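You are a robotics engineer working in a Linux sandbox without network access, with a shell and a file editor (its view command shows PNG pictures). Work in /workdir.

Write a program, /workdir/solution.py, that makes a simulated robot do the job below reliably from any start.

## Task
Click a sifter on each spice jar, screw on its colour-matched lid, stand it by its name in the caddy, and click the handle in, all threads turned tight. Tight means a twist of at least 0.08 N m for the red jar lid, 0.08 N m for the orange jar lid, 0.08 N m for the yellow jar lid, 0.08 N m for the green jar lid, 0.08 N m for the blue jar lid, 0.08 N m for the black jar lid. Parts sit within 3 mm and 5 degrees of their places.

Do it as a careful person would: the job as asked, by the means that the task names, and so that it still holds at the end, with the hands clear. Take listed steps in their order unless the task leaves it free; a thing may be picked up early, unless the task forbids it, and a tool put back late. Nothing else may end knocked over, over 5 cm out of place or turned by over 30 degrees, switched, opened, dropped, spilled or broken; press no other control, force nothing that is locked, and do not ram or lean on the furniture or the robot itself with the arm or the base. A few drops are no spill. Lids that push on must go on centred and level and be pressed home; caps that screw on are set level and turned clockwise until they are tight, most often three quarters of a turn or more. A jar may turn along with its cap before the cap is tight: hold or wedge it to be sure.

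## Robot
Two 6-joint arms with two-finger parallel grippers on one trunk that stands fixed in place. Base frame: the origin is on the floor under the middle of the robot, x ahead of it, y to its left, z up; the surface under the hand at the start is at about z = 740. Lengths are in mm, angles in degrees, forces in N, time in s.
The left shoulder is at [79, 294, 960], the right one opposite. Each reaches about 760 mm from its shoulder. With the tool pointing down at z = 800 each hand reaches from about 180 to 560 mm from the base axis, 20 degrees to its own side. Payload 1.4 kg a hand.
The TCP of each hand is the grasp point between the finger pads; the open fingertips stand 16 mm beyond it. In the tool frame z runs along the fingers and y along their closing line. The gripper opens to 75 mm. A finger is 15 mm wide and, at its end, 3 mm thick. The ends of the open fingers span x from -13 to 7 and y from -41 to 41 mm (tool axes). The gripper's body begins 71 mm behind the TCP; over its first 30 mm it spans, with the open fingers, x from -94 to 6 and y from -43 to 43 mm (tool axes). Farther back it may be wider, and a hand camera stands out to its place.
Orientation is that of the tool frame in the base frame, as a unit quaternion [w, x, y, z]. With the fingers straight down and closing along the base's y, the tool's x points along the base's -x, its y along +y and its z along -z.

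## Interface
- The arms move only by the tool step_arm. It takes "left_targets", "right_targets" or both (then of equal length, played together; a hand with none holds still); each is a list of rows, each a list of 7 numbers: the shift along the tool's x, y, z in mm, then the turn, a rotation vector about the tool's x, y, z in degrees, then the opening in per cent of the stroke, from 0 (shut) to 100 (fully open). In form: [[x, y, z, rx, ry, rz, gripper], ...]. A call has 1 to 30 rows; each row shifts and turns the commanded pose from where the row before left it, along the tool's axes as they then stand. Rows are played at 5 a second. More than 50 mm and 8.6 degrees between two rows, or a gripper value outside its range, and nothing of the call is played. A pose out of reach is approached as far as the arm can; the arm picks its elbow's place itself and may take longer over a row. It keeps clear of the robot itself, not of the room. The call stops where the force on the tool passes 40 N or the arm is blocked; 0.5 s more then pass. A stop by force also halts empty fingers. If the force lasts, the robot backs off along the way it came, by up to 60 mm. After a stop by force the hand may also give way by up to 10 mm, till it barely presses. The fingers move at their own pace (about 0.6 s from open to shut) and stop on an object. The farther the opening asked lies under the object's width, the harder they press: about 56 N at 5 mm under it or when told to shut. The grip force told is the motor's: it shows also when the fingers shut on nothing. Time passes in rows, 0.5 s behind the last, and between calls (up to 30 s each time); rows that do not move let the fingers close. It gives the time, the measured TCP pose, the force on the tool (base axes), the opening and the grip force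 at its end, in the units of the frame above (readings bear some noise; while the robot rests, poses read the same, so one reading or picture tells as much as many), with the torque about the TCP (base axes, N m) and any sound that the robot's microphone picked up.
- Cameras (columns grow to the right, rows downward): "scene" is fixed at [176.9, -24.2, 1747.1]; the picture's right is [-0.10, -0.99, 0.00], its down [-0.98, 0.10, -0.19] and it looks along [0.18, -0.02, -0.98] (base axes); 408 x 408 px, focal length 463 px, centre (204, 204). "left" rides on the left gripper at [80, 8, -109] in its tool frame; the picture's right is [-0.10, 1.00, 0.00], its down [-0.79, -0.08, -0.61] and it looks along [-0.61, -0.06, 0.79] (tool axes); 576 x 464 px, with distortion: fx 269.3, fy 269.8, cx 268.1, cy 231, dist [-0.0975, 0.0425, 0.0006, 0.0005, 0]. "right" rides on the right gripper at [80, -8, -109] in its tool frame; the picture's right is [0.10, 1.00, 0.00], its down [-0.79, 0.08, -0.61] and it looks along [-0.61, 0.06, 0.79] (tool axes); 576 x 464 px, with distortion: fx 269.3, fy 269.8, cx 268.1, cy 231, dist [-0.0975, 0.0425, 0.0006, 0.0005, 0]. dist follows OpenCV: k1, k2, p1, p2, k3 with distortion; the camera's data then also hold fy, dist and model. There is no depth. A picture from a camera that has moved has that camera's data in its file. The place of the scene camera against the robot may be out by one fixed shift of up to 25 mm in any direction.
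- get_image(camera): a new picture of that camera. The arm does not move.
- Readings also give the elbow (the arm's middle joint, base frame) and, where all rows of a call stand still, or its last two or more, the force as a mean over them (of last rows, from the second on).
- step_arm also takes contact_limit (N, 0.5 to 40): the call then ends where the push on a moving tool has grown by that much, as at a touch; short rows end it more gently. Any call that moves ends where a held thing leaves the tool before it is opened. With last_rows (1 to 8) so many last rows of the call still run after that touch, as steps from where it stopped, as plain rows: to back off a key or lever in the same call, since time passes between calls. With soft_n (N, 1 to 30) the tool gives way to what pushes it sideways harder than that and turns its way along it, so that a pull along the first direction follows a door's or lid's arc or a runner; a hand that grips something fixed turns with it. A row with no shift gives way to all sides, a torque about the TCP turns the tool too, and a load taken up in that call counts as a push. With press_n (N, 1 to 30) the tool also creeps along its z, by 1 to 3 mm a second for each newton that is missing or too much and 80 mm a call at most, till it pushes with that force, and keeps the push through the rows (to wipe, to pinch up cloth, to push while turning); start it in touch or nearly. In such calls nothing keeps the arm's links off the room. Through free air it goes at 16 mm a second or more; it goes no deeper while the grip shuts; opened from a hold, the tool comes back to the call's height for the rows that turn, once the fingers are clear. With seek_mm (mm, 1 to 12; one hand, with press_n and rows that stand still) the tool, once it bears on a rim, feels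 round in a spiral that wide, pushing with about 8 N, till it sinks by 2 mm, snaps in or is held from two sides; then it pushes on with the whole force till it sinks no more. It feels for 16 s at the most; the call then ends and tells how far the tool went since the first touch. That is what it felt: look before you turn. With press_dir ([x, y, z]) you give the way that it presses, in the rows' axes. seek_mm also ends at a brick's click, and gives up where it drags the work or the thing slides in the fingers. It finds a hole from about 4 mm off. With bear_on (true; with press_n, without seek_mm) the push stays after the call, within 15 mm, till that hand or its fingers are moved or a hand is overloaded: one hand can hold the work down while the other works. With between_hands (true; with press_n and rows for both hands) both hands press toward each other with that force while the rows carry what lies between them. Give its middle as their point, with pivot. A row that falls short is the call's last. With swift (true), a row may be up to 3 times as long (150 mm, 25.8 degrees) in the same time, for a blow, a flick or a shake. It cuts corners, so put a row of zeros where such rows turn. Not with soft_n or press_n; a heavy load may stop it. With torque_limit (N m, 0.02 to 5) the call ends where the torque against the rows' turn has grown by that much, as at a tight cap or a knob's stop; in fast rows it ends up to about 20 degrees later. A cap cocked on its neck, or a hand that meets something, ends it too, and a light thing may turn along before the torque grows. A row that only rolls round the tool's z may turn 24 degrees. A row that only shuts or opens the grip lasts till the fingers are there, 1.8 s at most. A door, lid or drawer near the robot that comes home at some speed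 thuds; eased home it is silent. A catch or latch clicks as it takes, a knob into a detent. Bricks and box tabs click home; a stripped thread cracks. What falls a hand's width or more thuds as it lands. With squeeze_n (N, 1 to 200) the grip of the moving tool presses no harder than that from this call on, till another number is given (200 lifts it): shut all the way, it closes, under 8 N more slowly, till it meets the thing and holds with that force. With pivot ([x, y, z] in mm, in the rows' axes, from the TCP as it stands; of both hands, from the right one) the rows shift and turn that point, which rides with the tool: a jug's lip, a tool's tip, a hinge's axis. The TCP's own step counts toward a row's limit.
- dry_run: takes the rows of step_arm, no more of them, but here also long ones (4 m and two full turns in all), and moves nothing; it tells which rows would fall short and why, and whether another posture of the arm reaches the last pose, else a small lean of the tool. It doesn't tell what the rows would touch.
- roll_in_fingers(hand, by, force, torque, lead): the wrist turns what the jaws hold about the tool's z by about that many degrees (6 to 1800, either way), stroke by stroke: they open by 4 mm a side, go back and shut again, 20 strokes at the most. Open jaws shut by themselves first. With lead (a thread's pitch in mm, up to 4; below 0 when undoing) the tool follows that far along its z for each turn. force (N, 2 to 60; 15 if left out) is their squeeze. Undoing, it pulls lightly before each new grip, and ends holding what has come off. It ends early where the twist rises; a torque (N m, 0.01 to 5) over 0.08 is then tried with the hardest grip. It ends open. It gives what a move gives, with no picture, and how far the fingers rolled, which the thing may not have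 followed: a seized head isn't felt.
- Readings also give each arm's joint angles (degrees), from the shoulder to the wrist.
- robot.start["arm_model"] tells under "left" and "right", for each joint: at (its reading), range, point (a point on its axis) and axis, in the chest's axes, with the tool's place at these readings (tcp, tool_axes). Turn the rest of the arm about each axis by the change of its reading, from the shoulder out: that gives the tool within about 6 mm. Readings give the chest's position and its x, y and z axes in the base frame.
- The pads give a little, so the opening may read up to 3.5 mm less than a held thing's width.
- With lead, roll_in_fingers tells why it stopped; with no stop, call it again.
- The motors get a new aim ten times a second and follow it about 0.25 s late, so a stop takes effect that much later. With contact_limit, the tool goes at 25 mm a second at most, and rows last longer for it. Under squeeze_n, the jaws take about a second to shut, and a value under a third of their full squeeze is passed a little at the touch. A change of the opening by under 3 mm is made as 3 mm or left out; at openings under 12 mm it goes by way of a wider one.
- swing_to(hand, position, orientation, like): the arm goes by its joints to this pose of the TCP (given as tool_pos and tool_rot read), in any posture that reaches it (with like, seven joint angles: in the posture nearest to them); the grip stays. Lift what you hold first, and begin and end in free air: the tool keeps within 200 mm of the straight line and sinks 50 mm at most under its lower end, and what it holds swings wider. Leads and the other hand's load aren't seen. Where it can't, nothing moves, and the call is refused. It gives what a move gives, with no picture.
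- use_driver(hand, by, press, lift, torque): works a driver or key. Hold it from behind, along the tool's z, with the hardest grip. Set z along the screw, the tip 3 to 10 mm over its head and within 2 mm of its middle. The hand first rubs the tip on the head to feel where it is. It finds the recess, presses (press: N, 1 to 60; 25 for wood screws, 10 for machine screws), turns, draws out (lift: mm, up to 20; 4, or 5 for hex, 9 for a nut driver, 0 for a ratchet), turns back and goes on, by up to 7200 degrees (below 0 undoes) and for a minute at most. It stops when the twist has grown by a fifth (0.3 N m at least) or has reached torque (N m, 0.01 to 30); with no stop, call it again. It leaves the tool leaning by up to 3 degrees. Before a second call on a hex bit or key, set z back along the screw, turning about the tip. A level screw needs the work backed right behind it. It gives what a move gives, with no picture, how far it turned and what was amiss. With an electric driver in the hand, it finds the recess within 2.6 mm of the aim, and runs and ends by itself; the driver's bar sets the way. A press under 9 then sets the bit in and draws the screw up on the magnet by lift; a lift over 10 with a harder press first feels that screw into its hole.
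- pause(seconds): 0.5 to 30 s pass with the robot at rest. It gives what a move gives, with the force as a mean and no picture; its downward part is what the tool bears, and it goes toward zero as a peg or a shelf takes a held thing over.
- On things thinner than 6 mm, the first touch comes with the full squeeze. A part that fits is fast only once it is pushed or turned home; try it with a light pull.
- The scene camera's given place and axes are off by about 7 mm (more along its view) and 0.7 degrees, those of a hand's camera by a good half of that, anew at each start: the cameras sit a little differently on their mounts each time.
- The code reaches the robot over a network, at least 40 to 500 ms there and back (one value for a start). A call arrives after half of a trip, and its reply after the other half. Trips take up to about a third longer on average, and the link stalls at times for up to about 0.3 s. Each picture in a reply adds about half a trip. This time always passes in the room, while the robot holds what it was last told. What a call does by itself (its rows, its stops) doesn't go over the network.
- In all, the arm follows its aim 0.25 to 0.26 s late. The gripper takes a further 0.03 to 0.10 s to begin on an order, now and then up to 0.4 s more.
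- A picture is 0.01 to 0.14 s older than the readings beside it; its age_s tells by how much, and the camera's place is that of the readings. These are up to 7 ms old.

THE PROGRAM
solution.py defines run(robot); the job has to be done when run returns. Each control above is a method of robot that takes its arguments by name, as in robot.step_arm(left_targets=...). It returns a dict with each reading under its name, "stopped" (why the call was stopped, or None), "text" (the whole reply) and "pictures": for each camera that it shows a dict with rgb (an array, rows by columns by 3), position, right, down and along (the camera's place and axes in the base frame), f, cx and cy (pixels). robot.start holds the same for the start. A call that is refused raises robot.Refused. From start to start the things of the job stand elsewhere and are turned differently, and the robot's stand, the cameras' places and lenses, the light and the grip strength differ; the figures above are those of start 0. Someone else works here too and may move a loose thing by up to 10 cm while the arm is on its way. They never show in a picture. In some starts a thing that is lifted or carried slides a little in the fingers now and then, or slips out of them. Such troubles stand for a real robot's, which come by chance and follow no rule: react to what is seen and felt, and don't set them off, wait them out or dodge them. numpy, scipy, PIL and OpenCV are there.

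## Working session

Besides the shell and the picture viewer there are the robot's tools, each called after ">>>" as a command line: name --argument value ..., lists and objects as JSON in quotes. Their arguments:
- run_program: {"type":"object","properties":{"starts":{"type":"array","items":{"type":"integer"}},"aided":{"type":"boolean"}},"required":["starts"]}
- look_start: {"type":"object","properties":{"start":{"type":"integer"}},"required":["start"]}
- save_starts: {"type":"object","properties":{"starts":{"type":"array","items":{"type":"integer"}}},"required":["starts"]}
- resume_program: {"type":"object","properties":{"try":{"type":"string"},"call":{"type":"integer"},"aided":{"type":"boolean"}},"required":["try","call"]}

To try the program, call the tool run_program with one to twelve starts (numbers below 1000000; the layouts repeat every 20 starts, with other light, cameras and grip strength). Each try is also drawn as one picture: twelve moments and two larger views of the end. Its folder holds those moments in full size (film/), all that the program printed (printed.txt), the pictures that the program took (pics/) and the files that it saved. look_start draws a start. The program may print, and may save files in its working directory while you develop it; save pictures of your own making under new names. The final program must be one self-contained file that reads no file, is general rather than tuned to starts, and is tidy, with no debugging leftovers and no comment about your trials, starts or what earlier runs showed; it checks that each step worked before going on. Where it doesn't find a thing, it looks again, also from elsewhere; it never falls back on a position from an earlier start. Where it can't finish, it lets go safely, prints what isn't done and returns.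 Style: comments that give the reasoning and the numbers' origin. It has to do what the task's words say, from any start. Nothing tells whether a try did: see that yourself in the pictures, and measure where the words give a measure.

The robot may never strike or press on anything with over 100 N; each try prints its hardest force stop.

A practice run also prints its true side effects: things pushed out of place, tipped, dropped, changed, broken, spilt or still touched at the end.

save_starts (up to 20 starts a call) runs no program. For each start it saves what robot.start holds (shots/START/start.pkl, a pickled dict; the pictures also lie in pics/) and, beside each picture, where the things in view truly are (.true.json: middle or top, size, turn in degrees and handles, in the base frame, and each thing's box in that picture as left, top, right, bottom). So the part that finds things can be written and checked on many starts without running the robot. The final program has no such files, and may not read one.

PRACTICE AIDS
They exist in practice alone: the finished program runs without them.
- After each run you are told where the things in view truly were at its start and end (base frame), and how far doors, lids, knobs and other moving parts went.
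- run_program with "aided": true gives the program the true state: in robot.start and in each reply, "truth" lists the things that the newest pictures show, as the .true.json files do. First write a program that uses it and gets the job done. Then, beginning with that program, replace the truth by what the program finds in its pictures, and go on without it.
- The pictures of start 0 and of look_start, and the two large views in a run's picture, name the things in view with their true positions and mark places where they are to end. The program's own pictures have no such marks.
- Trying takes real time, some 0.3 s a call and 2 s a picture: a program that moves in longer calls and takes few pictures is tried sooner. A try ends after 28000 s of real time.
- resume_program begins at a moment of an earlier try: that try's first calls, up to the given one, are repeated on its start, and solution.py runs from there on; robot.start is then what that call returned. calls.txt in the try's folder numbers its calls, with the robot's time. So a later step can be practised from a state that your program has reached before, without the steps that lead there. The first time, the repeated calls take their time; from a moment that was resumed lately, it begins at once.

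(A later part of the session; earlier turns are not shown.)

```bash
cd /workdir; cat src/d_measure.py src/e_find.py
```

```text
# --------------------------------------------------------------------------
# The things' shapes, as measured in close pictures (mm, from the underside)
# --------------------------------------------------------------------------

SIFTER_R, SIFTER_H = 19.0, 9.0
LID_R, LID_H = 23.0, 22.0
JAR_R, JAR_H = 22.5, 80.0
CADDY_SIZE = np.array([204.0, 160.0, 30.0])
WELL_R, WELL_FLOOR, HANDLE_FLOOR = 23.3, 10.0, 10.0
WELLS = {"green": (-66, 36), "blue": (0, 36), "black": (66, 36),
         "red": (-66, -36), "orange": (0, -36), "yellow": (66, -36)}
LABEL_Y, LABEL_SIZE = 69.3, np.array([52.0, 15.0])
LEG_X = 33.0
STAND_SIZE = np.array([96.0, 52.0, 21.0])

# A finger's two edges as its hand's camera sees them: tool x, y beyond the pad, z.
FINGER_SLANT = np.array([[5.4, 0, 16.1], [-5.3, 0, 15.4], [-17.5, 0.3, 3.7], [-30.5, 1.0, -11.4],
                         [-46.5, 2.4, -27.0]])
FINGER_BACK = np.array([[5.2, 3.3, 14.1], [5.3, 5.3, 2.8], [5.1, 7.8, -10.8], [4.9, 17.1, -32.5],
                        [5.9, 24.3, -52.5]])

DARKER, EITHER, BRIGHTER = -1, 0, 1     # the inside of an outline against its outside


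def arc(radius, z, count, middle=0.0, half=np.pi, centre=(0, 0), inside=EITHER):
    """Part of a level circle: points, the way out of the outline, and its contrast."""
    angles = middle + half * ((np.arange(count) + 0.5) * 2 / count - 1)
    out = np.c_[np.cos(angles), np.sin(angles), np.zeros(count)]
    return out * radius + [*centre, z], out, np.cross(UP, out), inside


def segment(start, end, out, count, inside=EITHER):
    start, end = np.asarray(start, float), np.asarray(end, float)
    share = (np.arange(count)[:, None] + 0.5) / count
    way = (end - start) / np.linalg.norm(end - start)
    return start + share * (end - start), np.tile(out, (count, 1)), np.tile(way, (count, 1)), inside


def flanks(eye, start, end, radius, count):
    """The two sides of a rod, as seen from eye."""
    start, end = np.asarray(start, float), np.asarray(end, float)
    axis = (end - start) / np.linalg.norm(end - start)
    sight = eye - start - axis * ((eye - start) @ axis)
    distance = np.linalg.norm(sight)
    if distance < 1.5 * radius:
        return []
    sight, near = sight / distance, radius / distance
    outs = [near * sight + side * np.sqrt(1 - near ** 2) * np.cross(axis, sight) for side in (-1, 1)]
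    sides = [segment(start + radius * out, end + radius * out, out, count) for out in outs]
    return [(*(np.vstack([a, b]) for a, b in zip(sides[0][:3], sides[1][:3])), EITHER)]


def rectangle(size, z, centre=(0, 0), count=5):
    corners = np.array([[1, 1], [-1, 1], [-1, -1], [1, -1], [1, 1]]) * size[:2] / 2 + centre
    sides = [segment([*(0.9 * a + 0.1 * b), z], [*(0.1 * a + 0.9 * b), z], out, count)
             for a, b, out in zip(corners, corners[1:], ([0, 1, 0], [-1, 0, 0], [0, -1, 0], [1, 0, 0]))]
    return (*(np.vstack([side[i] for side in sides]) for i in range(3)), EITHER)


def outlines(thing, eye):
    """The edges that a thing shows toward eye (given in its own frame)."""
    toward, distance = np.arctan2(eye[1], eye[0]), np.hypot(eye[0], eye[1])
    near = np.arccos(min(1.0, LID_R / max(distance, 1.0)))      # half the side that faces the eye

    def sifter(z):
        return [arc(18.8, z, 32), arc(1.7, z, 8)]

    def lid(z):
        found = [arc(22.6, z - 0.2, 28, toward + np.pi, np.pi - near)]
        if near > 0.6:
            found += [arc(22.6, z - LID_H, 14, toward, 0.8 * near)]
        return found + flanks(eye, [0, 0, z - LID_H + 2], [0, 0, z - 2], 22.8, 4)

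    if thing.kind == "fingers":
        found = []
        for side, (edge, out) in itertools.product((-1, 1), ((FINGER_SLANT, -1), (FINGER_BACK, 1))):
            edge = (edge + [0, thing.holder.width / 2, 0]) * [1, side, 1]
            pieces = [segment(a, b, [0, side * out, 0], 5) for a, b in zip(edge, edge[1:])]
            found.append((*(np.vstack([piece[i] for piece in pieces]) for i in range(3)), DARKER))
        return found
    if thing.kind == "sifter":
        return sifter(SIFTER_H)
    if thing.kind == "lid":
        return lid(LID_H)
    if thing.kind == "jar":
        found = flanks(eye, [0, 0, 29], [0, 0, 52], 22.4, 7)      # along the label
        if near > 1.0:
            # The spice ends sharply against the glass, but garlic is too pale: its label serves.
            for z in (28.5, 52.5) if thing.colour == "blue" else (5.2, 56.0):
                found += [arc(22.4, z, 14, toward, 0.7 * near)]
        if thing.top == "lid":
            return found + lid(CAPPED_H)
        if thing.top == "sifter":
            return found + sifter(SIFTED_H)
        return found + [arc(14.35, JAR_H, 32, inside=DARKER)]
    if thing.kind == "caddy":
        z = CADDY_SIZE[2]
        found = [rectangle(CADDY_SIZE, z, count=10)]
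        for x, y in WELLS.values():
            found += [arc(WELL_R, z, 20, centre=(x, y), inside=DARKER),
                      rectangle(LABEL_SIZE, z, (x, np.sign(y) * LABEL_Y), 3)]
        return found + [arc(4.5, z, 8, centre=(x, 0), inside=DARKER) for x in (-LEG_X, LEG_X)]
    if thing.kind == "stand":
        return [rectangle(STAND_SIZE, STAND_SIZE[2], count=8)]
    found = flanks(eye, [-17, 0, GRIP_Z], [17, 0, GRIP_Z], GRIP_R, 8)
    for x in (-LEG_X, LEG_X):
        found += flanks(eye, [x, 0, 4], [x, 0, GRIP_Z - 24], LEG_R, 20)
        found += [arc(LEG_R, 2.5, 4, np.arctan2(-eye[1], x - eye[0]), 0.6, (x, 0))]     # its rounded end
    return found


SIFTED_H, CAPPED_H = 81.3, 84.0
GRIP_Z, GRIP_R, LEG_R, STAND_FLOOR = 135.5, 8.9, 3.9, 4.0


def height_of(thing):
    if thing.kind == "jar":
        return {None: JAR_H, "sifter": SIFTED_H, "lid": CAPPED_H}[thing.top]
    return {"sifter": SIFTER_H, "lid": LID_H, "caddy": CADDY_SIZE[2], "stand": STAND_SIZE[2],
            "handle": GRIP_Z + GRIP_R}[thing.kind]


def behind_drum(eye, points, radius, height):
    """Which points an upright cylinder on the origin hides from eye."""
    sight = eye - points
    a = (sight[:, :2] ** 2).sum(1) + 1e-9
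    b = (sight[:, :2] * points[:, :2]).sum(1)
    span = np.sqrt(np.maximum(b * b - a * ((points[:, :2] ** 2).sum(1) - radius ** 2), 0))
    ends = np.sort((np.array([[0], [height]]) - points[:, 2]) / (sight[:, 2] + 1e-9), 0)
    return np.maximum((-b - span) / a, ends[0]).clip(0) < np.minimum((-b + span) / a, ends[1]).clip(None, 1)


def behind_box(eye, points, size):
    with np.errstate(divide="ignore", invalid="ignore"):
        low = (size * [-0.5, -0.5, 0] - points) / (eye - points)
        high = (size * [0.5, 0.5, 1] - points) / (eye - points)
    return np.maximum(np.minimum(low, high).max(1), 0) < np.minimum(np.maximum(low, high).min(1), 1)


def hides(thing, eye, points):
    back = inverse(thing.pose())
    eye, points = carry(back, eye), carry(back, points)
    if thing.kind in ("caddy", "stand"):
        return behind_box(eye, points, CADDY_SIZE if thing.kind == "caddy" else STAND_SIZE)
    if thing.kind == "handle":
        return np.zeros(len(points), bool)
    return behind_drum(eye, points, SIFTER_R + 1 if thing.kind == "sifter" else LID_R + 1, height_of(thing))


def hide_hand(view, arm):
    pose = arm.pose()
    tip = np.vstack([FINGER_SLANT[:4], FINGER_BACK[:3], [[5.4, 3, 16.1]]])
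    root = np.vstack([FINGER_SLANT[3:], FINGER_BACK[2:], [[-75, 6, -50], [6, 6, -62], [6, 28, -62]]])
    for side, part in itertools.product((-1, 1), (tip, root)):
        view.hide(carry(pose, (part + [0, arm.width / 2, 0]) * [1, side, 1]), 3)
    view.hide(carry(pose, list(itertools.product((-94, 8), (-66, 66), (-60, -130)))), 3)


# --------------------------------------------------------------------------
# Measuring: fit the outlines to a picture's edges and update the belief
# --------------------------------------------------------------------------

class Trace:
    """The visible outline points of one thing in one view."""

    def __init__(self, view, thing, others):
        self.thing = thing
        pose = thing.pose()
        parts = outlines(thing, carry(inverse(pose), view.eye))
        local, out, way = (np.vstack([part[i] for part in parts]) for i in range(3))
        part = np.concatenate([np.full(len(p[0]), i) for i, p in enumerate(parts)])
        inside = np.concatenate([np.full(len(p[0]), p[3]) for p in parts])
        points = carry(pose, local)
        pixels = view.project(points)
        tangent = view.project(carry(pose, local + 0.1 * way)) - pixels
        normal = tangent[:, ::-1] * [1, -1] / (np.linalg.norm(tangent, axis=1, keepdims=True) + 1e-9)
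        normal *= np.sign(((view.project(carry(pose, local + 0.1 * out)) - pixels) * normal).sum(1))[:, None]
        keep = view.shows(pixels) & ((points - view.eye) @ view.pose[:3, 2] > 30)
        for other in others:
            if other is not thing and keep.any():
                keep &= ~hides(other, view.eye, points)
        self.share = keep.mean()
        self.local, self.normal, self.part, self.inside = local[keep], normal[keep], part[keep], inside[keep]

    def __len__(self):
        return len(self.local)

    def thinned(self, step):
        self.local, self.normal, self.part, self.inside = (
            values[::step] for values in (self.local, self.normal, self.part, self.inside))
        return self

    def points(self):
        return carry(self.thing.pose(), self.local)

    def contrast(self, view, pixels, step, image=None):
        """Colour step across the outline, were it at these pixels (any leading axes)."""
        change = view.sample(pixels - step * self.normal, image) - view.sample(pixels + step * self.normal, image)
        return np.linalg.norm(change, axis=-1) * (change.sum(-1) * self.inside >= 0)

    def edges(self, view, reach):
        """Offsets along the normals to the best edge within reach pixels, and which are sound."""
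        pixels = view.project(self.points())
        offsets = np.arange(-reach - 0.5, reach + 0.6, 0.5)
        profile = self.contrast(view, pixels + offsets[:, None, None] * self.normal, 0.5)
        peaks = (profile[1:-1] >= profile[2:]) & (profile[1:-1] > profile[:-2])
        merit = peaks * profile[1:-1] * np.exp(-0.5 * (offsets[1:-1, None] / reach) ** 2)
        best, each = merit.argmax(0) + 1, np.arange(len(self))
        low, top, high = (profile[best + i, each] for i in (-1, 0, 1))
        offset = offsets[best] + 0.25 * (low - high) / np.minimum(low - 2 * top + high, -1e-6)
        # Grain and wood figure stay under some 8 grey levels a pixel.
        return offset, (merit.max(0) > 0) & (top > 9)


class Survey:
    """Fits things to one view. camera_of gives the camera's pose from the belief's values;
    things are all that may stand in the way."""

    def __init__(self, belief, view, camera_of, camera_index, things):
        self.belief, self.view, self.things = belief, view, things
        self.camera_of, self.camera_index = camera_of, camera_index
        self.support = {}       # thing: share of its visible outline that lies on an edge
        self.visible = {}       # thing: share of its outline that is in sight
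        self.blurred = {}

    def traces(self, things):
        self.view.pose = self.camera_of(self.belief.mean)
        traces = [Trace(self.view, thing, self.things) for thing in things]
        return [trace for trace in traces if len(trace) >= 12]

    def pixel_slopes(self, trace, camera_slopes):
        """How the trace's pixels move with each of the belief's values: points x 2 x values."""
        points, thing = trace.points(), trace.thing
        pixels = self.view.project(points)
        push = np.stack([self.view.project(points + 0.01 * axis) - pixels for axis in np.eye(3)], -1) / 0.01

        def by_twist(centre):
            return np.concatenate([push, np.radians(np.cross((points - centre)[:, None], push))], -1)

        return (by_twist(thing.at) @ self.belief.slopes(thing.pose, thing.depends_on)
                - by_twist(self.view.eye) @ camera_slopes)

    def merits(self, trace, shifts, blur):
        """How well the outline lies on edges after each of these shifts (pixels) of its points."""
        if blur not in self.blurred:
            self.blurred[blur] = cv2.GaussianBlur(self.view.smooth, (0, 0), 0.5 * blur)
        pixels = self.view.project(trace.points()) + shifts
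        contrast = trace.contrast(self.view, pixels, 0.7 * blur, self.blurred[blur]) * self.view.shows(pixels)
        return np.sqrt(np.minimum(contrast, 70)).sum(1)

    def search(self, things):
        """Try the three ways in which the belief leaves these outlines most freedom, on a grid
        over three deviations, and go to where they fit the picture best."""
        traces = [trace.thinned(3 if len(things) > 2 else 1) for trace in self.traces(things)]
        if not traces:
            return
        camera_slopes = self.belief.slopes(self.camera_of, self.camera_index)
        slopes = [self.pixel_slopes(trace, camera_slopes) for trace in traces]
        flat = np.vstack([s.reshape(-1, s.shape[-1]) for s in slopes])
        gain = self.belief.cov @ flat.T
        power, ways = np.linalg.eigh(flat @ gain)
        power, ways = np.maximum(power[::-1][:3], 1e-9), ways[:, ::-1][:, :3]
        spread = np.sqrt(2 * power / len(flat))         # pixels, root mean square
        pitch = max(1.0, (spread.prod() / 25) ** (1 / 3), spread[0] / 10)
        axes = [np.arange(-np.ceil(3 * s / pitch), np.ceil(3 * s / pitch) + 1) * pitch / s
                if s > 0.4 * pitch else [0.0] for s in spread]
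        grid = np.array([g for g in itertools.product(*axes) if np.linalg.norm(g) < 3.6])
        changes = gain @ ways / np.sqrt(power)
        merit = sum(self.merits(trace, np.einsum("pav,gv->gpa", slope @ changes, grid), pitch)
                    for trace, slope in zip(traces, slopes))
        self.belief.mean = self.belief.mean + changes @ grid[np.argmax(merit * (1 - 0.005 * (grid ** 2).sum(1)))]

    def align(self, things, prior, most):
        """Slide each outline by itself to its best fit, by so many pixels at most, and move the
        belief to where most of them agree."""
        cov, rows, shifts = self.belief.cov, [], []
        camera_slopes = self.belief.slopes(self.camera_of, self.camera_index)
        for trace in self.traces(things):
            slope = self.pixel_slopes(trace, camera_slopes).mean(0)
            reach = int(min(most, 3 * np.sqrt(np.trace(slope @ cov @ slope.T)) + 1))
            grid = np.array(list(itertools.product(range(-reach, reach + 1), repeat=2)), float)
            merit = self.merits(trace, grid[:, None], 1.5) * (1 - 0.05 * (grid ** 2).sum(1) / reach ** 2)
            rows.append(slope)
            shifts.append(grid[merit.argmax()] + slope @ (self.belief.mean - prior))
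        if rows:
            rows, shifts = np.vstack(rows), np.concatenate(shifts)
            noise = np.full(len(shifts), 2.0)
            for _ in range(5):
                change = cov @ rows.T @ np.linalg.solve(rows @ cov @ rows.T + np.diag(noise), shifts)
                noise = 0.5 + np.repeat(((shifts - rows @ change) ** 2).reshape(-1, 2).sum(1), 2)
            self.belief.mean = prior + change

    def refine(self, things, prior, reach):
        """One Gauss-Newton step; returns the information that the edges give."""
        count = len(prior)
        information, pull = np.zeros((count, count)), np.zeros(count)
        traces = self.traces(things)
        camera_slopes = self.belief.slopes(self.camera_of, self.camera_index)
        for trace in traces:
            offset, sound = trace.edges(self.view, reach)
            self.support[trace.thing] = np.mean(sound & (np.abs(offset) < 0.9))
            self.visible[trace.thing] = trace.share
            if sound.mean() < 0.4 or (reach <= 2 and self.support[trace.thing] < 0.4):
                continue
            slopes = np.einsum("pav,pa->pv", self.pixel_slopes(trace, camera_slopes), trace.normal)
            # Edges are good to 0.3 px each; glare swells or shrinks a whole outline by
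            # about as much, and shading shifts it by half of that.
            noise = np.diag(0.3 ** 2 * (1 + (offset / (0.3 * reach)) ** 2) ** 2 + 1e6 * ~sound)
            noise += (trace.part[:, None] == trace.part) * (0.3 ** 2 + 0.15 ** 2 * trace.normal @ trace.normal.T)
            weighted = np.linalg.solve(noise, slopes).T
            information += weighted @ slopes
            pull += weighted @ (offset * sound + slopes @ (self.belief.mean - prior))
        cov = self.belief.cov
        self.belief.mean = prior + np.linalg.solve(np.eye(count) + cov @ information, cov @ pull)
        return information

    def run(self, subjects=None):
        belief = self.belief
        prior, prior_cov = belief.mean.copy(), belief.cov
        things = [trace.thing for trace in self.traces(subjects or self.things)]
        for in_hand in (False, True):
            self.search([thing for thing in things if isinstance(thing.holder, Arm) == in_hand])
        for most in (12, 5):
            self.align(things, prior, most)
        for reach in (4, 3, 2, 2):
            information = self.refine(things, prior, reach)
        cov = np.linalg.solve(np.eye(len(prior)) + prior_cov @ information, prior_cov)
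        belief.cov = (cov + cov.T) / 2
        self.view.pose = self.camera_of(belief.mean)
        return self

    def sees(self, thing):
        return self.support.get(thing, 0) >= 0.5

    def misses(self, thing):
        return self.visible.get(thing, 0) > 0.5 and self.support[thing] < 0.4


# --------------------------------------------------------------------------
# Finding: colour patterns, looked for all over the table
# --------------------------------------------------------------------------

CELL = 3.0
GRID = np.stack(np.meshgrid(np.arange(120, 900, CELL), np.arange(-660, 540, CELL), indexing="ij"), -1)

# A tint is log red/green, log blue/green and log brightness, each less that of the table,
# which takes out the light's and the camera's cast.
TINTS = {
    "table": (0, 0, 0), "white": (-0.14, 0.18, 0.6), "glass": (-0.15, 0.17, 0.2),
    "wood": (0.17, -0.13, -0.36), "well": (0.12, -0.04, -0.75),
    "red lid": (0.93, 0.14, -0.4), "orange lid": (0.51, -0.72, -0.18), "yellow lid": (0.04, -0.85, 0.06),
    "green lid": (-0.75, -0.36, -0.37), "blue lid": (-0.65, 0.79, -0.3), "black lid": (-0.17, 0.23, -0.72),
    "red spice": (0.5, 0.09, -0.58), "orange spice": (0.45, -0.02, -0.38), "yellow spice": (0.11, -0.44, -0.26),
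    "green spice": (-0.17, -0.1, -0.47), "blue spice": (-0.08, 0.04, 0.16), "black spice": (-0.08, 0.14, -0.56),
    "red label": (0.35, 0.08, -0.1), "orange label": (0.24, -0.1, 0.1), "yellow label": (0.04, -0.5, 0.07),
    "green label": (-0.22, -0.05, 0.0), "blue label": (-0.14, 0.43, 0.0), "black label": (-0.06, 0.12, -0.2)}


def ring(radius, count, centre=(0, 0)):
    return arc(radius, 0, count, centre=centre)[0][:, :2]


def pattern(thing):
    """What a thing looks like from above: tint, height, points and weight. A weight below zero
    marks where that tint must end. A perfect match scores 1."""
    def disc(tint, z, radius):
        return [(tint, z, np.vstack([ring(radius - 4, 12), ring(radius / 4, 4)]), 1),
                (tint, z, ring(radius + 5, 16), -1)]

    if thing.kind == "sifter" or thing.top == "sifter":
        return disc("white", height_of(thing), SIFTER_R)
    if thing.kind == "lid" or thing.top == "lid":
        return disc(thing.colour + " lid", height_of(thing), LID_R)
    if thing.kind == "jar":
        return [("glass", JAR_H, ring(16, 16), 0.5), ("glass", JAR_H, ring(7, 8), -0.2),
                (thing.colour + " spice", JAR_H, ring(7, 8), 0.5),
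                (thing.colour + " spice", JAR_H, ring(16, 16), -0.2), ("table", JAR_H, ring(16, 16), -0.5)]
    if thing.kind == "caddy":
        z = CADDY_SIZE[2]
        between = [(x, y) for x in (-96, -33, 33, 96) for y in (-56, -16, 16, 56)]
        return [("wood", z, np.array(between + [(-66, 0), (0, 0), (66, 0)]), 0.3),
                ("well", z, np.vstack([ring(13, 3, well) for well in WELLS.values()]), 0.3)] + [
                (colour + " label", z, np.array([(x + dx, np.sign(y) * LABEL_Y) for dx in (-18, 0, 18)]), 0.4 / 6)
                for colour, (x, y) in WELLS.items()]
    z = STAND_SIZE[2]
    return [("wood", z, np.array([(x, y) for x in (-42, -20, 0, 20, 42) for y in (-19, 19)]), 0.7),
            ("wood", z, rectangle(STAND_SIZE + 16, z, count=4)[0][:, :2], -0.7),
            ("wood", STAND_FLOOR + GRIP_Z, np.array([(-14, 0), (0, 0), (14, 0)]), 0.3)]


class Chart:
    """A view laid out on level planes over the table."""

    def __init__(self, view):
        self.view, self.planes, self.likenesses = view, {}, {}
        colours, shown = self.plane(0.0)
        middle = shown & (np.abs(GRID - [450, -80]) < [220, 320]).all(-1)
        self.table = np.median(colours[middle], 0) if middle.sum() > 500 else None

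    def plane(self, z):
        if z not in self.planes:
            points = np.dstack([GRID, np.full(GRID.shape[:2], TABLE + z)])
            pixels = self.view.project(points)
            image = cv2.GaussianBlur(self.view.smooth, (0, 0), 0.01 + 1.2 * self.view.dist.any())
            ahead = (points - self.view.eye) @ self.view.pose[:3, 2] > 40
            self.planes[z] = self.view.sample(pixels, image), self.view.shows(pixels) & ahead
        return self.planes[z]

    def tints(self, colours):
        logs = np.log((colours + 12) / (self.table + 12))      # 12 grey levels calm the dark's grain
        return np.stack([logs[..., 0] - logs[..., 1], logs[..., 2] - logs[..., 1], logs.mean(-1)], -1)

    def likeness(self, tint, z):
        """0 to 1 for each cell. Hues hold to 0.06; strong colours also vary in strength."""
        if (tint, z) not in self.likenesses:
            colours, shown = self.plane(z)
            red, blue, bright = TINTS[tint]
            expected = (self.table + 12) * np.exp(np.array([red, 0, blue]) + bright - (red + blue) / 3) - 12
            distances = []
            for wanted in self.tints(np.array([expected, np.minimum(expected, 252)])):      # it may burn out
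                off, strength = self.tints(colours) - wanted, np.hypot(*wanted[:2])
                along = off[..., :2] @ wanted[:2] / (strength + 1e-9)
                across = (off[..., :2] ** 2).sum(-1) - along ** 2
                distances.append(across / (0.06 + 0.1 * strength) ** 2 + (along / (0.05 + 0.3 * strength)) ** 2
                                 + (off[..., 2] / 0.35) ** 2)
            self.likenesses[tint, z] = (np.exp(-np.minimum(*distances) / 2) * shown).astype(np.float32)
        return self.likenesses[tint, z]

    def scores(self, thing):
        """For each cell, how well the thing would fit there, and at which turn."""
        best, turn = np.full(GRID.shape[:2], -1.0, np.float32), np.zeros(GRID.shape[:2])
        rim, (rows, columns) = 45, best.shape
        parts = [(np.pad(self.likeness(tint, z), rim), points, weight) for tint, z, points, weight in pattern(thing)]
        for yaw in range(0, {"caddy": 360, "stand": 180}.get(thing.kind, 1), 4):
            score = np.zeros_like(best)
            for image, points, weight in parts:
                cells = np.rint(points @ rot([0, 0, yaw])[:2, :2].T / CELL).astype(int) + rim
                score += weight / len(cells) * sum(image[i:i + rows, j:j + columns] for i, j in cells)
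            turn[score > best] = yaw
            best = np.maximum(best, score)
        # A picture of it on the instruction card has no table round it.
        around = ndimage.uniform_filter(self.likeness("table", 0.0), 41 if thing.kind != "caddy" else 101)
        return best * np.clip(around / 0.15, 0, 1), turn
```

```bash
cd /workdir; cat src/f_room.py src/g_plan.py
```

```text
# --------------------------------------------------------------------------
# The room: what stands where, and what the hand would touch
# --------------------------------------------------------------------------

def footprint(thing):
    """Half length, half width and corner radius of the space that a thing takes on the table."""
    return {"sifter": (0, 0, SIFTER_R), "lid": (0, 0, LID_R), "jar": (0, 0, LID_R),
            "caddy": (*CADDY_SIZE[:2] / 2, 0), "stand": (*STAND_SIZE[:2] / 2, 0),
            "handle": (LEG_X - 3, 0, GRIP_R)}[thing.kind]


def gap_to(thing, points):
    """Level distance from points to a thing's footprint."""
    pose, (length, width, radius) = thing.pose(), footprint(thing)
    local = (np.asarray(points)[..., :2] - pose[:2, 3]) @ rot([0, 0, bearing(pose[:3, 0])])[:2, :2]
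    return np.linalg.norm(np.maximum(np.abs(local) - [length, width], 0), axis=-1) - radius


def hand_points(width):
    """Points on the hand's hull in the tool frame: fingers, rails, motor, camera and wrist."""
    points = []
    for z, front, thick in ((16, -5, 3), (10, -11, 4.2), (4, -17.5, 5.3), (-3, -24, 6.5), (-11, -30.5, 8),
                            (-20, -40, 12), (-30, -50, 16.5), (-41, -68, 21), (-53, -90, 24.5)):
        points += itertools.product(np.linspace(front, 5.5, 2 - int(front / 14)),
                                    (-width / 2 - thick, width / 2 + thick), [z])
    points += itertools.product(np.linspace(-94, 8, 5), np.linspace(-62, 62, 6), (-60, -90))
    points += itertools.product((74, 102), (-22, 0, 22), (-104, -132))
    points += itertools.product((25, 50), (-12, 12), [-108])
    for z in (-125, -165, -200):
        points += list(arc(36, z, 8, centre=(-44, 0))[0])
    return np.array(points, float)


class Obstacles:
    """Things as upright blocks with rounded corners, with the table and the robot's own plate."""

    def __init__(self, things, plate_shift):
        blocks = [(*t.at[:2], bearing(t.pose()[:3, 0]), *footprint(t), t.at[2] + height_of(t)) for t in things]
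        blocks.append((plate_shift, 0, 0, 164, 434, 0, 860))
        self.x, self.y, yaw, self.length, self.width, self.radius, self.top = np.array(blocks).T[:, :, None]
        self.cos, self.sin = np.cos(np.radians(yaw)), np.sin(np.radians(yaw))

    def distances(self, points):
        x, y = points[:, 0] - self.x, points[:, 1] - self.y
        aside = np.hypot(np.maximum(np.abs(self.cos * x + self.sin * y) - self.length, 0),
                         np.maximum(np.abs(self.cos * y - self.sin * x) - self.width, 0)) - self.radius
        above = points[:, 2] - self.top
        return np.where((aside > 0) & (above > 0), np.hypot(aside, above), np.maximum(aside, above)).min(0)

    def clearance(self, pose, hull):
        """mm to spare, beyond what the hand may stray: 2 mm at the TCP and 3 degrees about it."""
        points, lever = carry(pose, hull), np.linalg.norm(hull, axis=1)
        off_table = (points[:, 2] - TABLE - 4)[lever > 35]        # the fingertips may skim the table
        return min((self.distances(points) - 2 - 0.05 * lever).min(), off_table.min())


class Room:
    def __init__(self, robot):
        self.robot = robot
        belief = self.belief = Belief()
        self.arms = [Arm(robot, hand, belief) for hand in SIDE]
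        self.scene_pose = given_pose(robot.start["pictures"]["scene"])
        self.scene_error = belief.add([12, 12, 20, 0.6, 0.6, 0.6])
        self.caddy, self.stand, self.handle = (Thing(belief, kind) for kind in ("caddy", "stand", "handle"))
        self.jars = [Thing(belief, "jar", colour) for colour in WELLS]
        self.lids = [Thing(belief, "lid", colour) for colour in WELLS]
        self.sifters = [Thing(belief, "sifter") for _ in WELLS]
        self.handle.put(frame(UP * STAND_FLOOR), [0.5, 0.5, 0.5, 2.0, 0.3, 0.7], self.stand)
        self.lids_by_colour = {lid.colour: lid for lid in self.lids}
        self.tight = set()      # jars whose lids are tight
        self.failed, self.attempt = [], None        # grips (thing, arm, pitch) that went wrong; the last one
        self.missed = set()     # things not seen where they were believed to be
        self.bare = np.zeros(GRID.shape[:2], bool)      # table that is known to be table

    @property
    def things(self):
        return [self.caddy, self.stand, self.handle, *self.jars, *self.lids, *self.sifters]

    @property
    def known(self):
        return [t for t in self.things if t.rough is not None and getattr(t.holder, "rough", 0) is not None]

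    def obstacles(self, *but):
        return Obstacles([t for t in self.known if t not in but and not isinstance(t.holder, Arm)],
                         max(self.belief.mean[arm.foot[0]] for arm in self.arms))

    def scene_camera(self, values):
        return nudged(self.scene_pose, values[self.scene_error])

    def look(self, arm):
        picture = self.robot.get_image(camera=arm.hand)["pictures"][arm.hand]
        arm.note_picture(picture)
        view = View(picture, arm.camera())
        if arm.finger_sightings < 2 and not arm.held:
            self.sight_fingers(arm, view)
        hide_hand(view, arm)
        return self.study(Survey(self.belief, view, arm.camera, np.r_[arm.index, arm.mount], self.known))

    def sight_fingers(self, arm, view):
        """The fingers show how the camera sits on the hand, if what is behind them is bright."""
        before = self.belief.mean.copy(), self.belief.cov.copy()
        survey = Survey(self.belief, view, arm.camera, np.r_[arm.index, arm.mount], [arm.fingers]).run()
        if survey.support.get(arm.fingers, 0) >= 0.85:
            arm.finger_sightings += 1
        else:
            self.belief.mean, self.belief.cov = before
        view.pose = arm.camera()

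    def look_from_above(self):
        picture = self.robot.get_image(camera="scene")["pictures"]["scene"]
        view = View(picture, self.scene_camera(self.belief.mean))
        return self.study(Survey(self.belief, view, self.scene_camera, self.scene_error, self.known))

    def map_table(self, view):
        """Where a thing may be set down: among the parts, or on wood 45 mm from all else."""
        points = np.c_[GRID.reshape(-1, 2), np.full(GRID.size // 2, TABLE)]
        wood = ndimage.uniform_filter(Chart(view).likeness("table", 0.0), 3) > 0.35
        taken = np.any([hides(t, view.eye, points) for t in self.known], 0).reshape(wood.shape)
        among = np.zeros(wood.shape, np.uint8)
        cells = np.array([(t.at[:2] - GRID[0, 0])[::-1] / CELL for t in self.known], np.int32)
        cv2.fillConvexPoly(among, cv2.convexHull(cells), 1)
        inner = ndimage.distance_transform_edt(wood | ndimage.binary_dilation(taken | (among > 0), iterations=3))
        regions = ndimage.label((inner * CELL > 45) | (among > 0))[0]
        self.bare = regions == regions[among > 0][0]

    def study(self, survey):
        """Measure what is known; then look for what is unknown or no longer in its place."""
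        survey.run()
        self.missed = {t for t in self.known if t.holder is None and not survey.sees(t)
                       and (t in self.missed or survey.misses(t))}
        wanted = [t for t in self.things if t.rough is None or t in self.missed]
        if wanted:
            self.find(survey, wanted)
            survey.things = self.known
        return survey

    def find(self, survey, wanted):
        chart = Chart(survey.view)
        if chart.table is None:
            return
        scores = {thing: chart.scores(thing) for thing in wanted}
        for _ in range(len(wanted) + 8):
            placed = [t for t in self.known if t not in scores and t.holder is None]
            free = np.min([gap_to(t, GRID) for t in placed] + [np.full(GRID.shape[:2], 99)], 0)
            options = []
            for thing, (score, turn) in scores.items():
                # A thing is moved by 10 cm at most, and like things are laid out together.
                near = [thing] if thing.rough is not None else [t for t in placed if t.kind == thing.kind]
                stray = np.min([gap_to(t, GRID) for t in near], 0) if near else 0
                merit = (score - np.maximum(stray - 130, 0) / 1500) * (free > sum(footprint(thing)[1:]) - 8)
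                cell = np.unravel_index(merit.argmax(), merit.shape)
                if merit[cell] > 0.4:
                    # The caddy goes first, as parts of it look like the stand, and the black lid last.
                    rank = {"caddy": 1, "black lid": -1}.get(str(thing), 0)
                    options.append((rank + merit[cell], thing, cell, turn[cell]))
            if not options:
                return
            _, thing, cell, yaw = max(options, key=lambda option: option[0])
            if self.confirm(survey, thing, GRID[cell], yaw):
                del scores[thing]
            else:
                scores[thing][0][np.linalg.norm(GRID - GRID[cell], axis=-1) < 20] = 0

    def confirm(self, survey, thing, place, yaw):
        """Accept a match of colours if the thing's outline fits there too."""
        before, camera = thing.rough is not None and thing.pose(), survey.view.pose
        thing.stand(*place, yaw, spread=3.0)
        check = Survey(self.belief, survey.view, lambda values: camera, [], self.known).run([thing])
        # The caddy's colours can't be mistaken; wood on wood and glass have faint edges.
        if check.support.get(thing, 0) < {"caddy": 0.3, "stand": 0.5, "jar": 0.58}.get(thing.kind, 0.66):
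            thing.rough = None
            if before is not False:
                thing.put(before, Thing.ON_TABLE * 2)
            return False
        survey.support[thing], survey.visible[thing] = check.support[thing], check.visible[thing]
        self.missed.discard(thing)
        top = thing.at + UP * height_of(thing)

        def placed_by(values):
            error = survey.camera_of(values) @ inverse(camera)
            eye, way = carry(error, camera[:3, 3]), error[:3, :3] @ (top - camera[:3, 3])
            return frame(eye + way * (top[2] - eye[2]) / way[2], [0, 0, rotvec(error[:3, :3])[2]])

        self.belief.loosen(thing.index, Thing.ON_TABLE * 1.5)
        self.belief.tie(thing.index, self.belief.slopes(placed_by, survey.camera_index))
        return True


# --------------------------------------------------------------------------
# Planning: which arm holds a thing how, and by which way it goes
# --------------------------------------------------------------------------

BITE = np.array([-1.0, 0.0, 8.0])       # the point of the pads that a thing's axis runs through
PITCHES = (0, 10, 20, 30, 40, 50, -12)  # forward for reach, back to lift the camera over the plate
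SLACK = 3.5                             # degrees kept from any joint's limit when planning
SPARE = 15.0                            # the fingers open this much wider than what they take
TURN_OPENING = 62.0


def width_of(thing):
    return 2 * {"sifter": SIFTER_R, "lid": LID_R, "jar": LID_R, "handle": GRIP_R}[thing.kind]


def bite_height(thing, pitch):
    if thing.kind == "sifter":
        # As deep as the fingertips' lower corner allows, with 1.4 mm left over the table.
        return 1.4 + 8.1 * np.cos(np.radians(pitch)) + 5.4 * abs(np.sin(np.radians(pitch)))
    if thing.kind == "lid":
        return 13.0
    return CAPPED_H - 10 if thing.top == "lid" else 48.0     # an open jar by its body, above its weight


def grasp(thing, base, heading, pitch):
    """The tool's pose that holds a round thing whose underside is at base."""
    return pointing(base + UP * bite_height(thing, pitch), heading, pitch) @ frame(-BITE)


def hull_of(thing):
    """Points round the underside of a thing, in its own frame."""
    if thing.kind == "handle":
        return np.array([[x, 0, z] for x in (-LEG_X, LEG_X) for z in (0, 40)], float)
    return np.vstack([arc(width_of(thing) / 2, 0, 10)[0], np.zeros(3)])


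def comfort(arm, pose, hull, obstacles):
    """How good a pose is to work in, with 35 mm of straight lift from it; None if it won't do."""
    free = min(arm.slack_at(pose), arm.slack_at(raised(pose, 35)))
    clear = obstacles.clearance(pose, hull) if free >= SLACK else -1
    if clear < 0:
        return None
    return min(free, 14) / 14 + min(clear, 10) / 6 - abs(arm.chain.polar(pose)[3]) / 250


def headings(arm, base):
    return bearing(base - arm.chain.foot) + np.arange(-110, 111, 10)


class Planner(Room):
    def holds(self, thing, base, grips=None, ignore=()):
        """For each grip (arm, pitch) that can hold the thing at base: its merit and best heading.
        A round thing may be taken at one heading and set down at another, but only at one pitch."""
        obstacles = self.obstacles(thing, *ignore)
        hull, found = hand_points(width_of(thing) + SPARE), {}
        for arm, pitch in grips or itertools.product(self.arms, PITCHES):
            if apart(base, arm.chain.foot) > 540 + 4 * max(pitch, 0):
                continue
            options = [(comfort(arm, grasp(thing, base, heading, pitch), hull, obstacles), heading)
                       for heading in headings(arm, base)]
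            options = [(merit - abs(pitch) / 90 - self.mishaps(thing, arm, pitch), heading)
                       for merit, heading in options if merit is not None]
            if options:
                found[arm, pitch] = max(options)
        return found

    def mishaps(self, thing, arm, pitch):
        return 0.7 * self.failed.count((thing, arm, pitch))

    def turning_range(self, arm, jar, base):
        """The widest run of headings through which the upright hand can turn a lid on this jar."""
        lid, obstacles, hull = self.lids_by_colour[jar.colour], self.obstacles(jar), hand_points(TURN_OPENING)
        best, run = [], []
        for heading in headings(arm, base)[1:-1]:
            fits = comfort(arm, grasp(lid, base + UP * (CAPPED_H - LID_H), heading, 0), hull, obstacles)
            run = run + [heading] if fits is not None else []
            best = max(best, run, key=len)
        return (best[0], best[-1]) if len(best) > 12 else None

    def spots(self, thing, gap):
        """Free places for a thing, every 12 mm, and how far each is from the nearest other thing."""
        places = GRID[::4, ::4][self.bare[::4, ::4]]
        gaps = np.min([gap_to(t, places) for t in self.known if t is not thing and t.holder is None], 0)
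        gaps -= width_of(thing) / 2
        return np.c_[places, np.full(len(places), TABLE)][gaps > gap], gaps[gaps > gap]

    def best_spot(self, thing, gap, liking, judge):
        """The free place that judge rates best, out of the likeliest few dozen that lie apart."""
        places, gaps = self.spots(thing, gap)
        likings = np.minimum(gaps, 50) / 40 + liking(places)
        tried, found = [], []
        for i in np.argsort(-likings):
            if len(found) == 6 or len(tried) == 80:
                break
            if all(apart(places[i], other) > 25 for other in tried):
                tried.append(places[i])
                merit = judge(places[i])
                if merit is not None:
                    found.append((merit + likings[i], i))
        return places[max(found)[1]] if found else None

    def halfway(self, thing, here, there):
        """A place to which a thing can be taken with a grip of here, to go on with one of there."""
        def best(grips):
            ranked = sorted(grips, key=grips.get, reverse=True)
            return [grip for arm in self.arms for grip in [g for g in ranked if g[0] is arm][:2]]

        def judge(place):
            middle = self.holds(thing, place, set(best(here) + best(there)))
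            legs = shared(here, middle), shared(middle, there)
            return None if None in legs else legs[0][0] + legs[1][0]

        def liking(places):
            beyond = [np.min([np.maximum(distances(places, arm.chain.foot) - 400 - 4 * pitch, 0)
                              for arm, pitch in best(grips)], 0) for grips in (here, there)]
            return -sum(beyond) / 60 - np.maximum(290 - places[:, 0], 0) / 60 - distances(places, thing.at) / 800

        return self.best_spot(thing, 12, liking, judge) if here and there else None

    def bench(self, jar, here):
        """A place to which a jar can be taken and at which a lid can be turned on it, best by the
        arm that can also fetch that lid."""
        lid = self.lids_by_colour[jar.colour]
        fetchers = [arm for arm, _ in self.holds(lid, lid.at, [(arm, 0) for arm in self.arms])]
        others = [other for other in self.jars if other is not jar and other in self.known]

        def judge(place):
            ranges = {arm: self.turning_range(arm, jar, place) for arm in self.arms}
            merits = [(span[1] - span[0]) / 100 + (arm in fetchers) for arm, span in ranges.items() if span]
            leg = merits and shared(here, self.holds(jar, place, list(here)))
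            return leg[0] + max(merits) if leg else None

        def liking(places):
            beyond = {arm: np.maximum(distances(places, arm.chain.foot) - 410, 0) / 25 for arm in self.arms}
            crowding = sum(np.maximum(95 - distances(places, other.at), 0) for other in others) / 15
            return (np.max([(arm in fetchers) / 2 - beyond[arm] for arm in self.arms], 0) - crowding
                    - np.maximum(265 - places[:, 0], 0) / 25 - distances(places, jar.at) / 500)

        return self.best_spot(jar, 22, liking, judge) if here else None

    def handle_grasps(self, arm, target):
        """Ways for this arm to take the handle where it is and hold it at target, or half a turn
        from there: merit, the tool's pose in the handle's frame, and that turn. The bar is round,
        so the fingers may come from any side as long as they close across it."""
        hull, source, found = hand_points(width_of(self.handle) + 2 * SPARE), self.handle.pose(), []
        obstacles = self.obstacles(self.handle)
        for azimuth, tilt, sign in itertools.product(range(0, 360, 8), range(0, 61, 6), (1, -1)):
            fingers = level(azimuth, np.sin(np.radians(tilt))) - UP * np.cos(np.radians(tilt))
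            across = sign * np.cross([1, 0, 0], fingers) / np.hypot(*fingers[1:])
            grip = frame(UP * GRIP_Z, np.c_[np.cross(across, fingers), across, fingers]) @ frame(-BITE)
            taking = comfort(arm, source @ grip, hull, obstacles)
            for turn in (0, 180) if taking is not None else ():
                setting = comfort(arm, target @ frame(turn=[0, 0, turn]) @ grip, hull, obstacles)
                if setting is not None:
                    # The camera should have both legs' ends well in its picture.
                    ends = carry(inverse(grip @ arm.camera_mount), [[-LEG_X, 0, 0], [LEG_X, 0, 0]])
                    outside = np.maximum(np.abs(ends[:, :2] / ends[:, 2:]) - [0.8, 0.7], 0).max()
                    # The soft wrist should bear little of the push, and reach over the jars.
                    pose = target @ frame(turn=[0, 0, turn]) @ grip
                    lever = np.abs(arm.chain.torques(arm.chain.solve(pose), UP, target[:3, 3])[3:]).max()
                    if arm.slack_at(raised(pose, CAPPED_H + 15)) >= SLACK:
                        found.append((taking + setting - tilt / 100 - 4 * outside - 20 * lever, grip, turn))
        return found

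    def route(self, arm, goal):
        """Poses to goal: straight there if that is clear, else up, across as low as is clear, and down."""
        start, hull = arm.pose(), hand_points(max(arm.width, arm.opening * STROKE / 100))
        if arm.held:
            hull = np.vstack([hull, carry(arm.held.local(), hull_of(arm.held))])
        obstacles, ends = self.obstacles(), np.array([arm.chain.polar(start), arm.chain.polar(goal)])

        def leg(first, last):
            way = twist(arm.chain.unpolar(first), arm.chain.unpolar(last))
            rows = max(np.linalg.norm(way[:3]) / (28 if arm.held else 36),
                       np.abs(last - first + [0, 0, 0, last[1] - first[1], 0, 0])[[1, 3, 4, 5]].max() / 6.5)
            return [arm.reachable(arm.chain.unpolar(first + (last - first) * share))
                    for share in eased(rows)] if rows > 0.05 else []

        for height in [0, *np.arange(ends[:, 2].min() + 20, 1070, 20)]:
            tops = ends.copy()
            tops[:, 2] = np.maximum(tops[:, 2], height)
            across = leg(*tops)
            if all(pose is not None and obstacles.clearance(pose, hull) > 7 for pose in across):
                poses = leg(ends[0], tops[0]) + across + leg(tops[1], ends[1])
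                if all(pose is not None for pose in poses):
                    return poses
        raise Setback(f"no clear way for the {arm.hand} arm")


def distances(places, point):
    return np.linalg.norm(places[:, :2] - point[:2], axis=1)


def shared(here, there):
    """The best grip that serves at both places: merit, arm, pitch and the two headings."""
    options = [(here[grip][0] + there[grip][0], *grip, here[grip][1], there[grip][1])
               for grip in here if grip in there]
    return max(options, key=lambda option: option[0], default=None)
```

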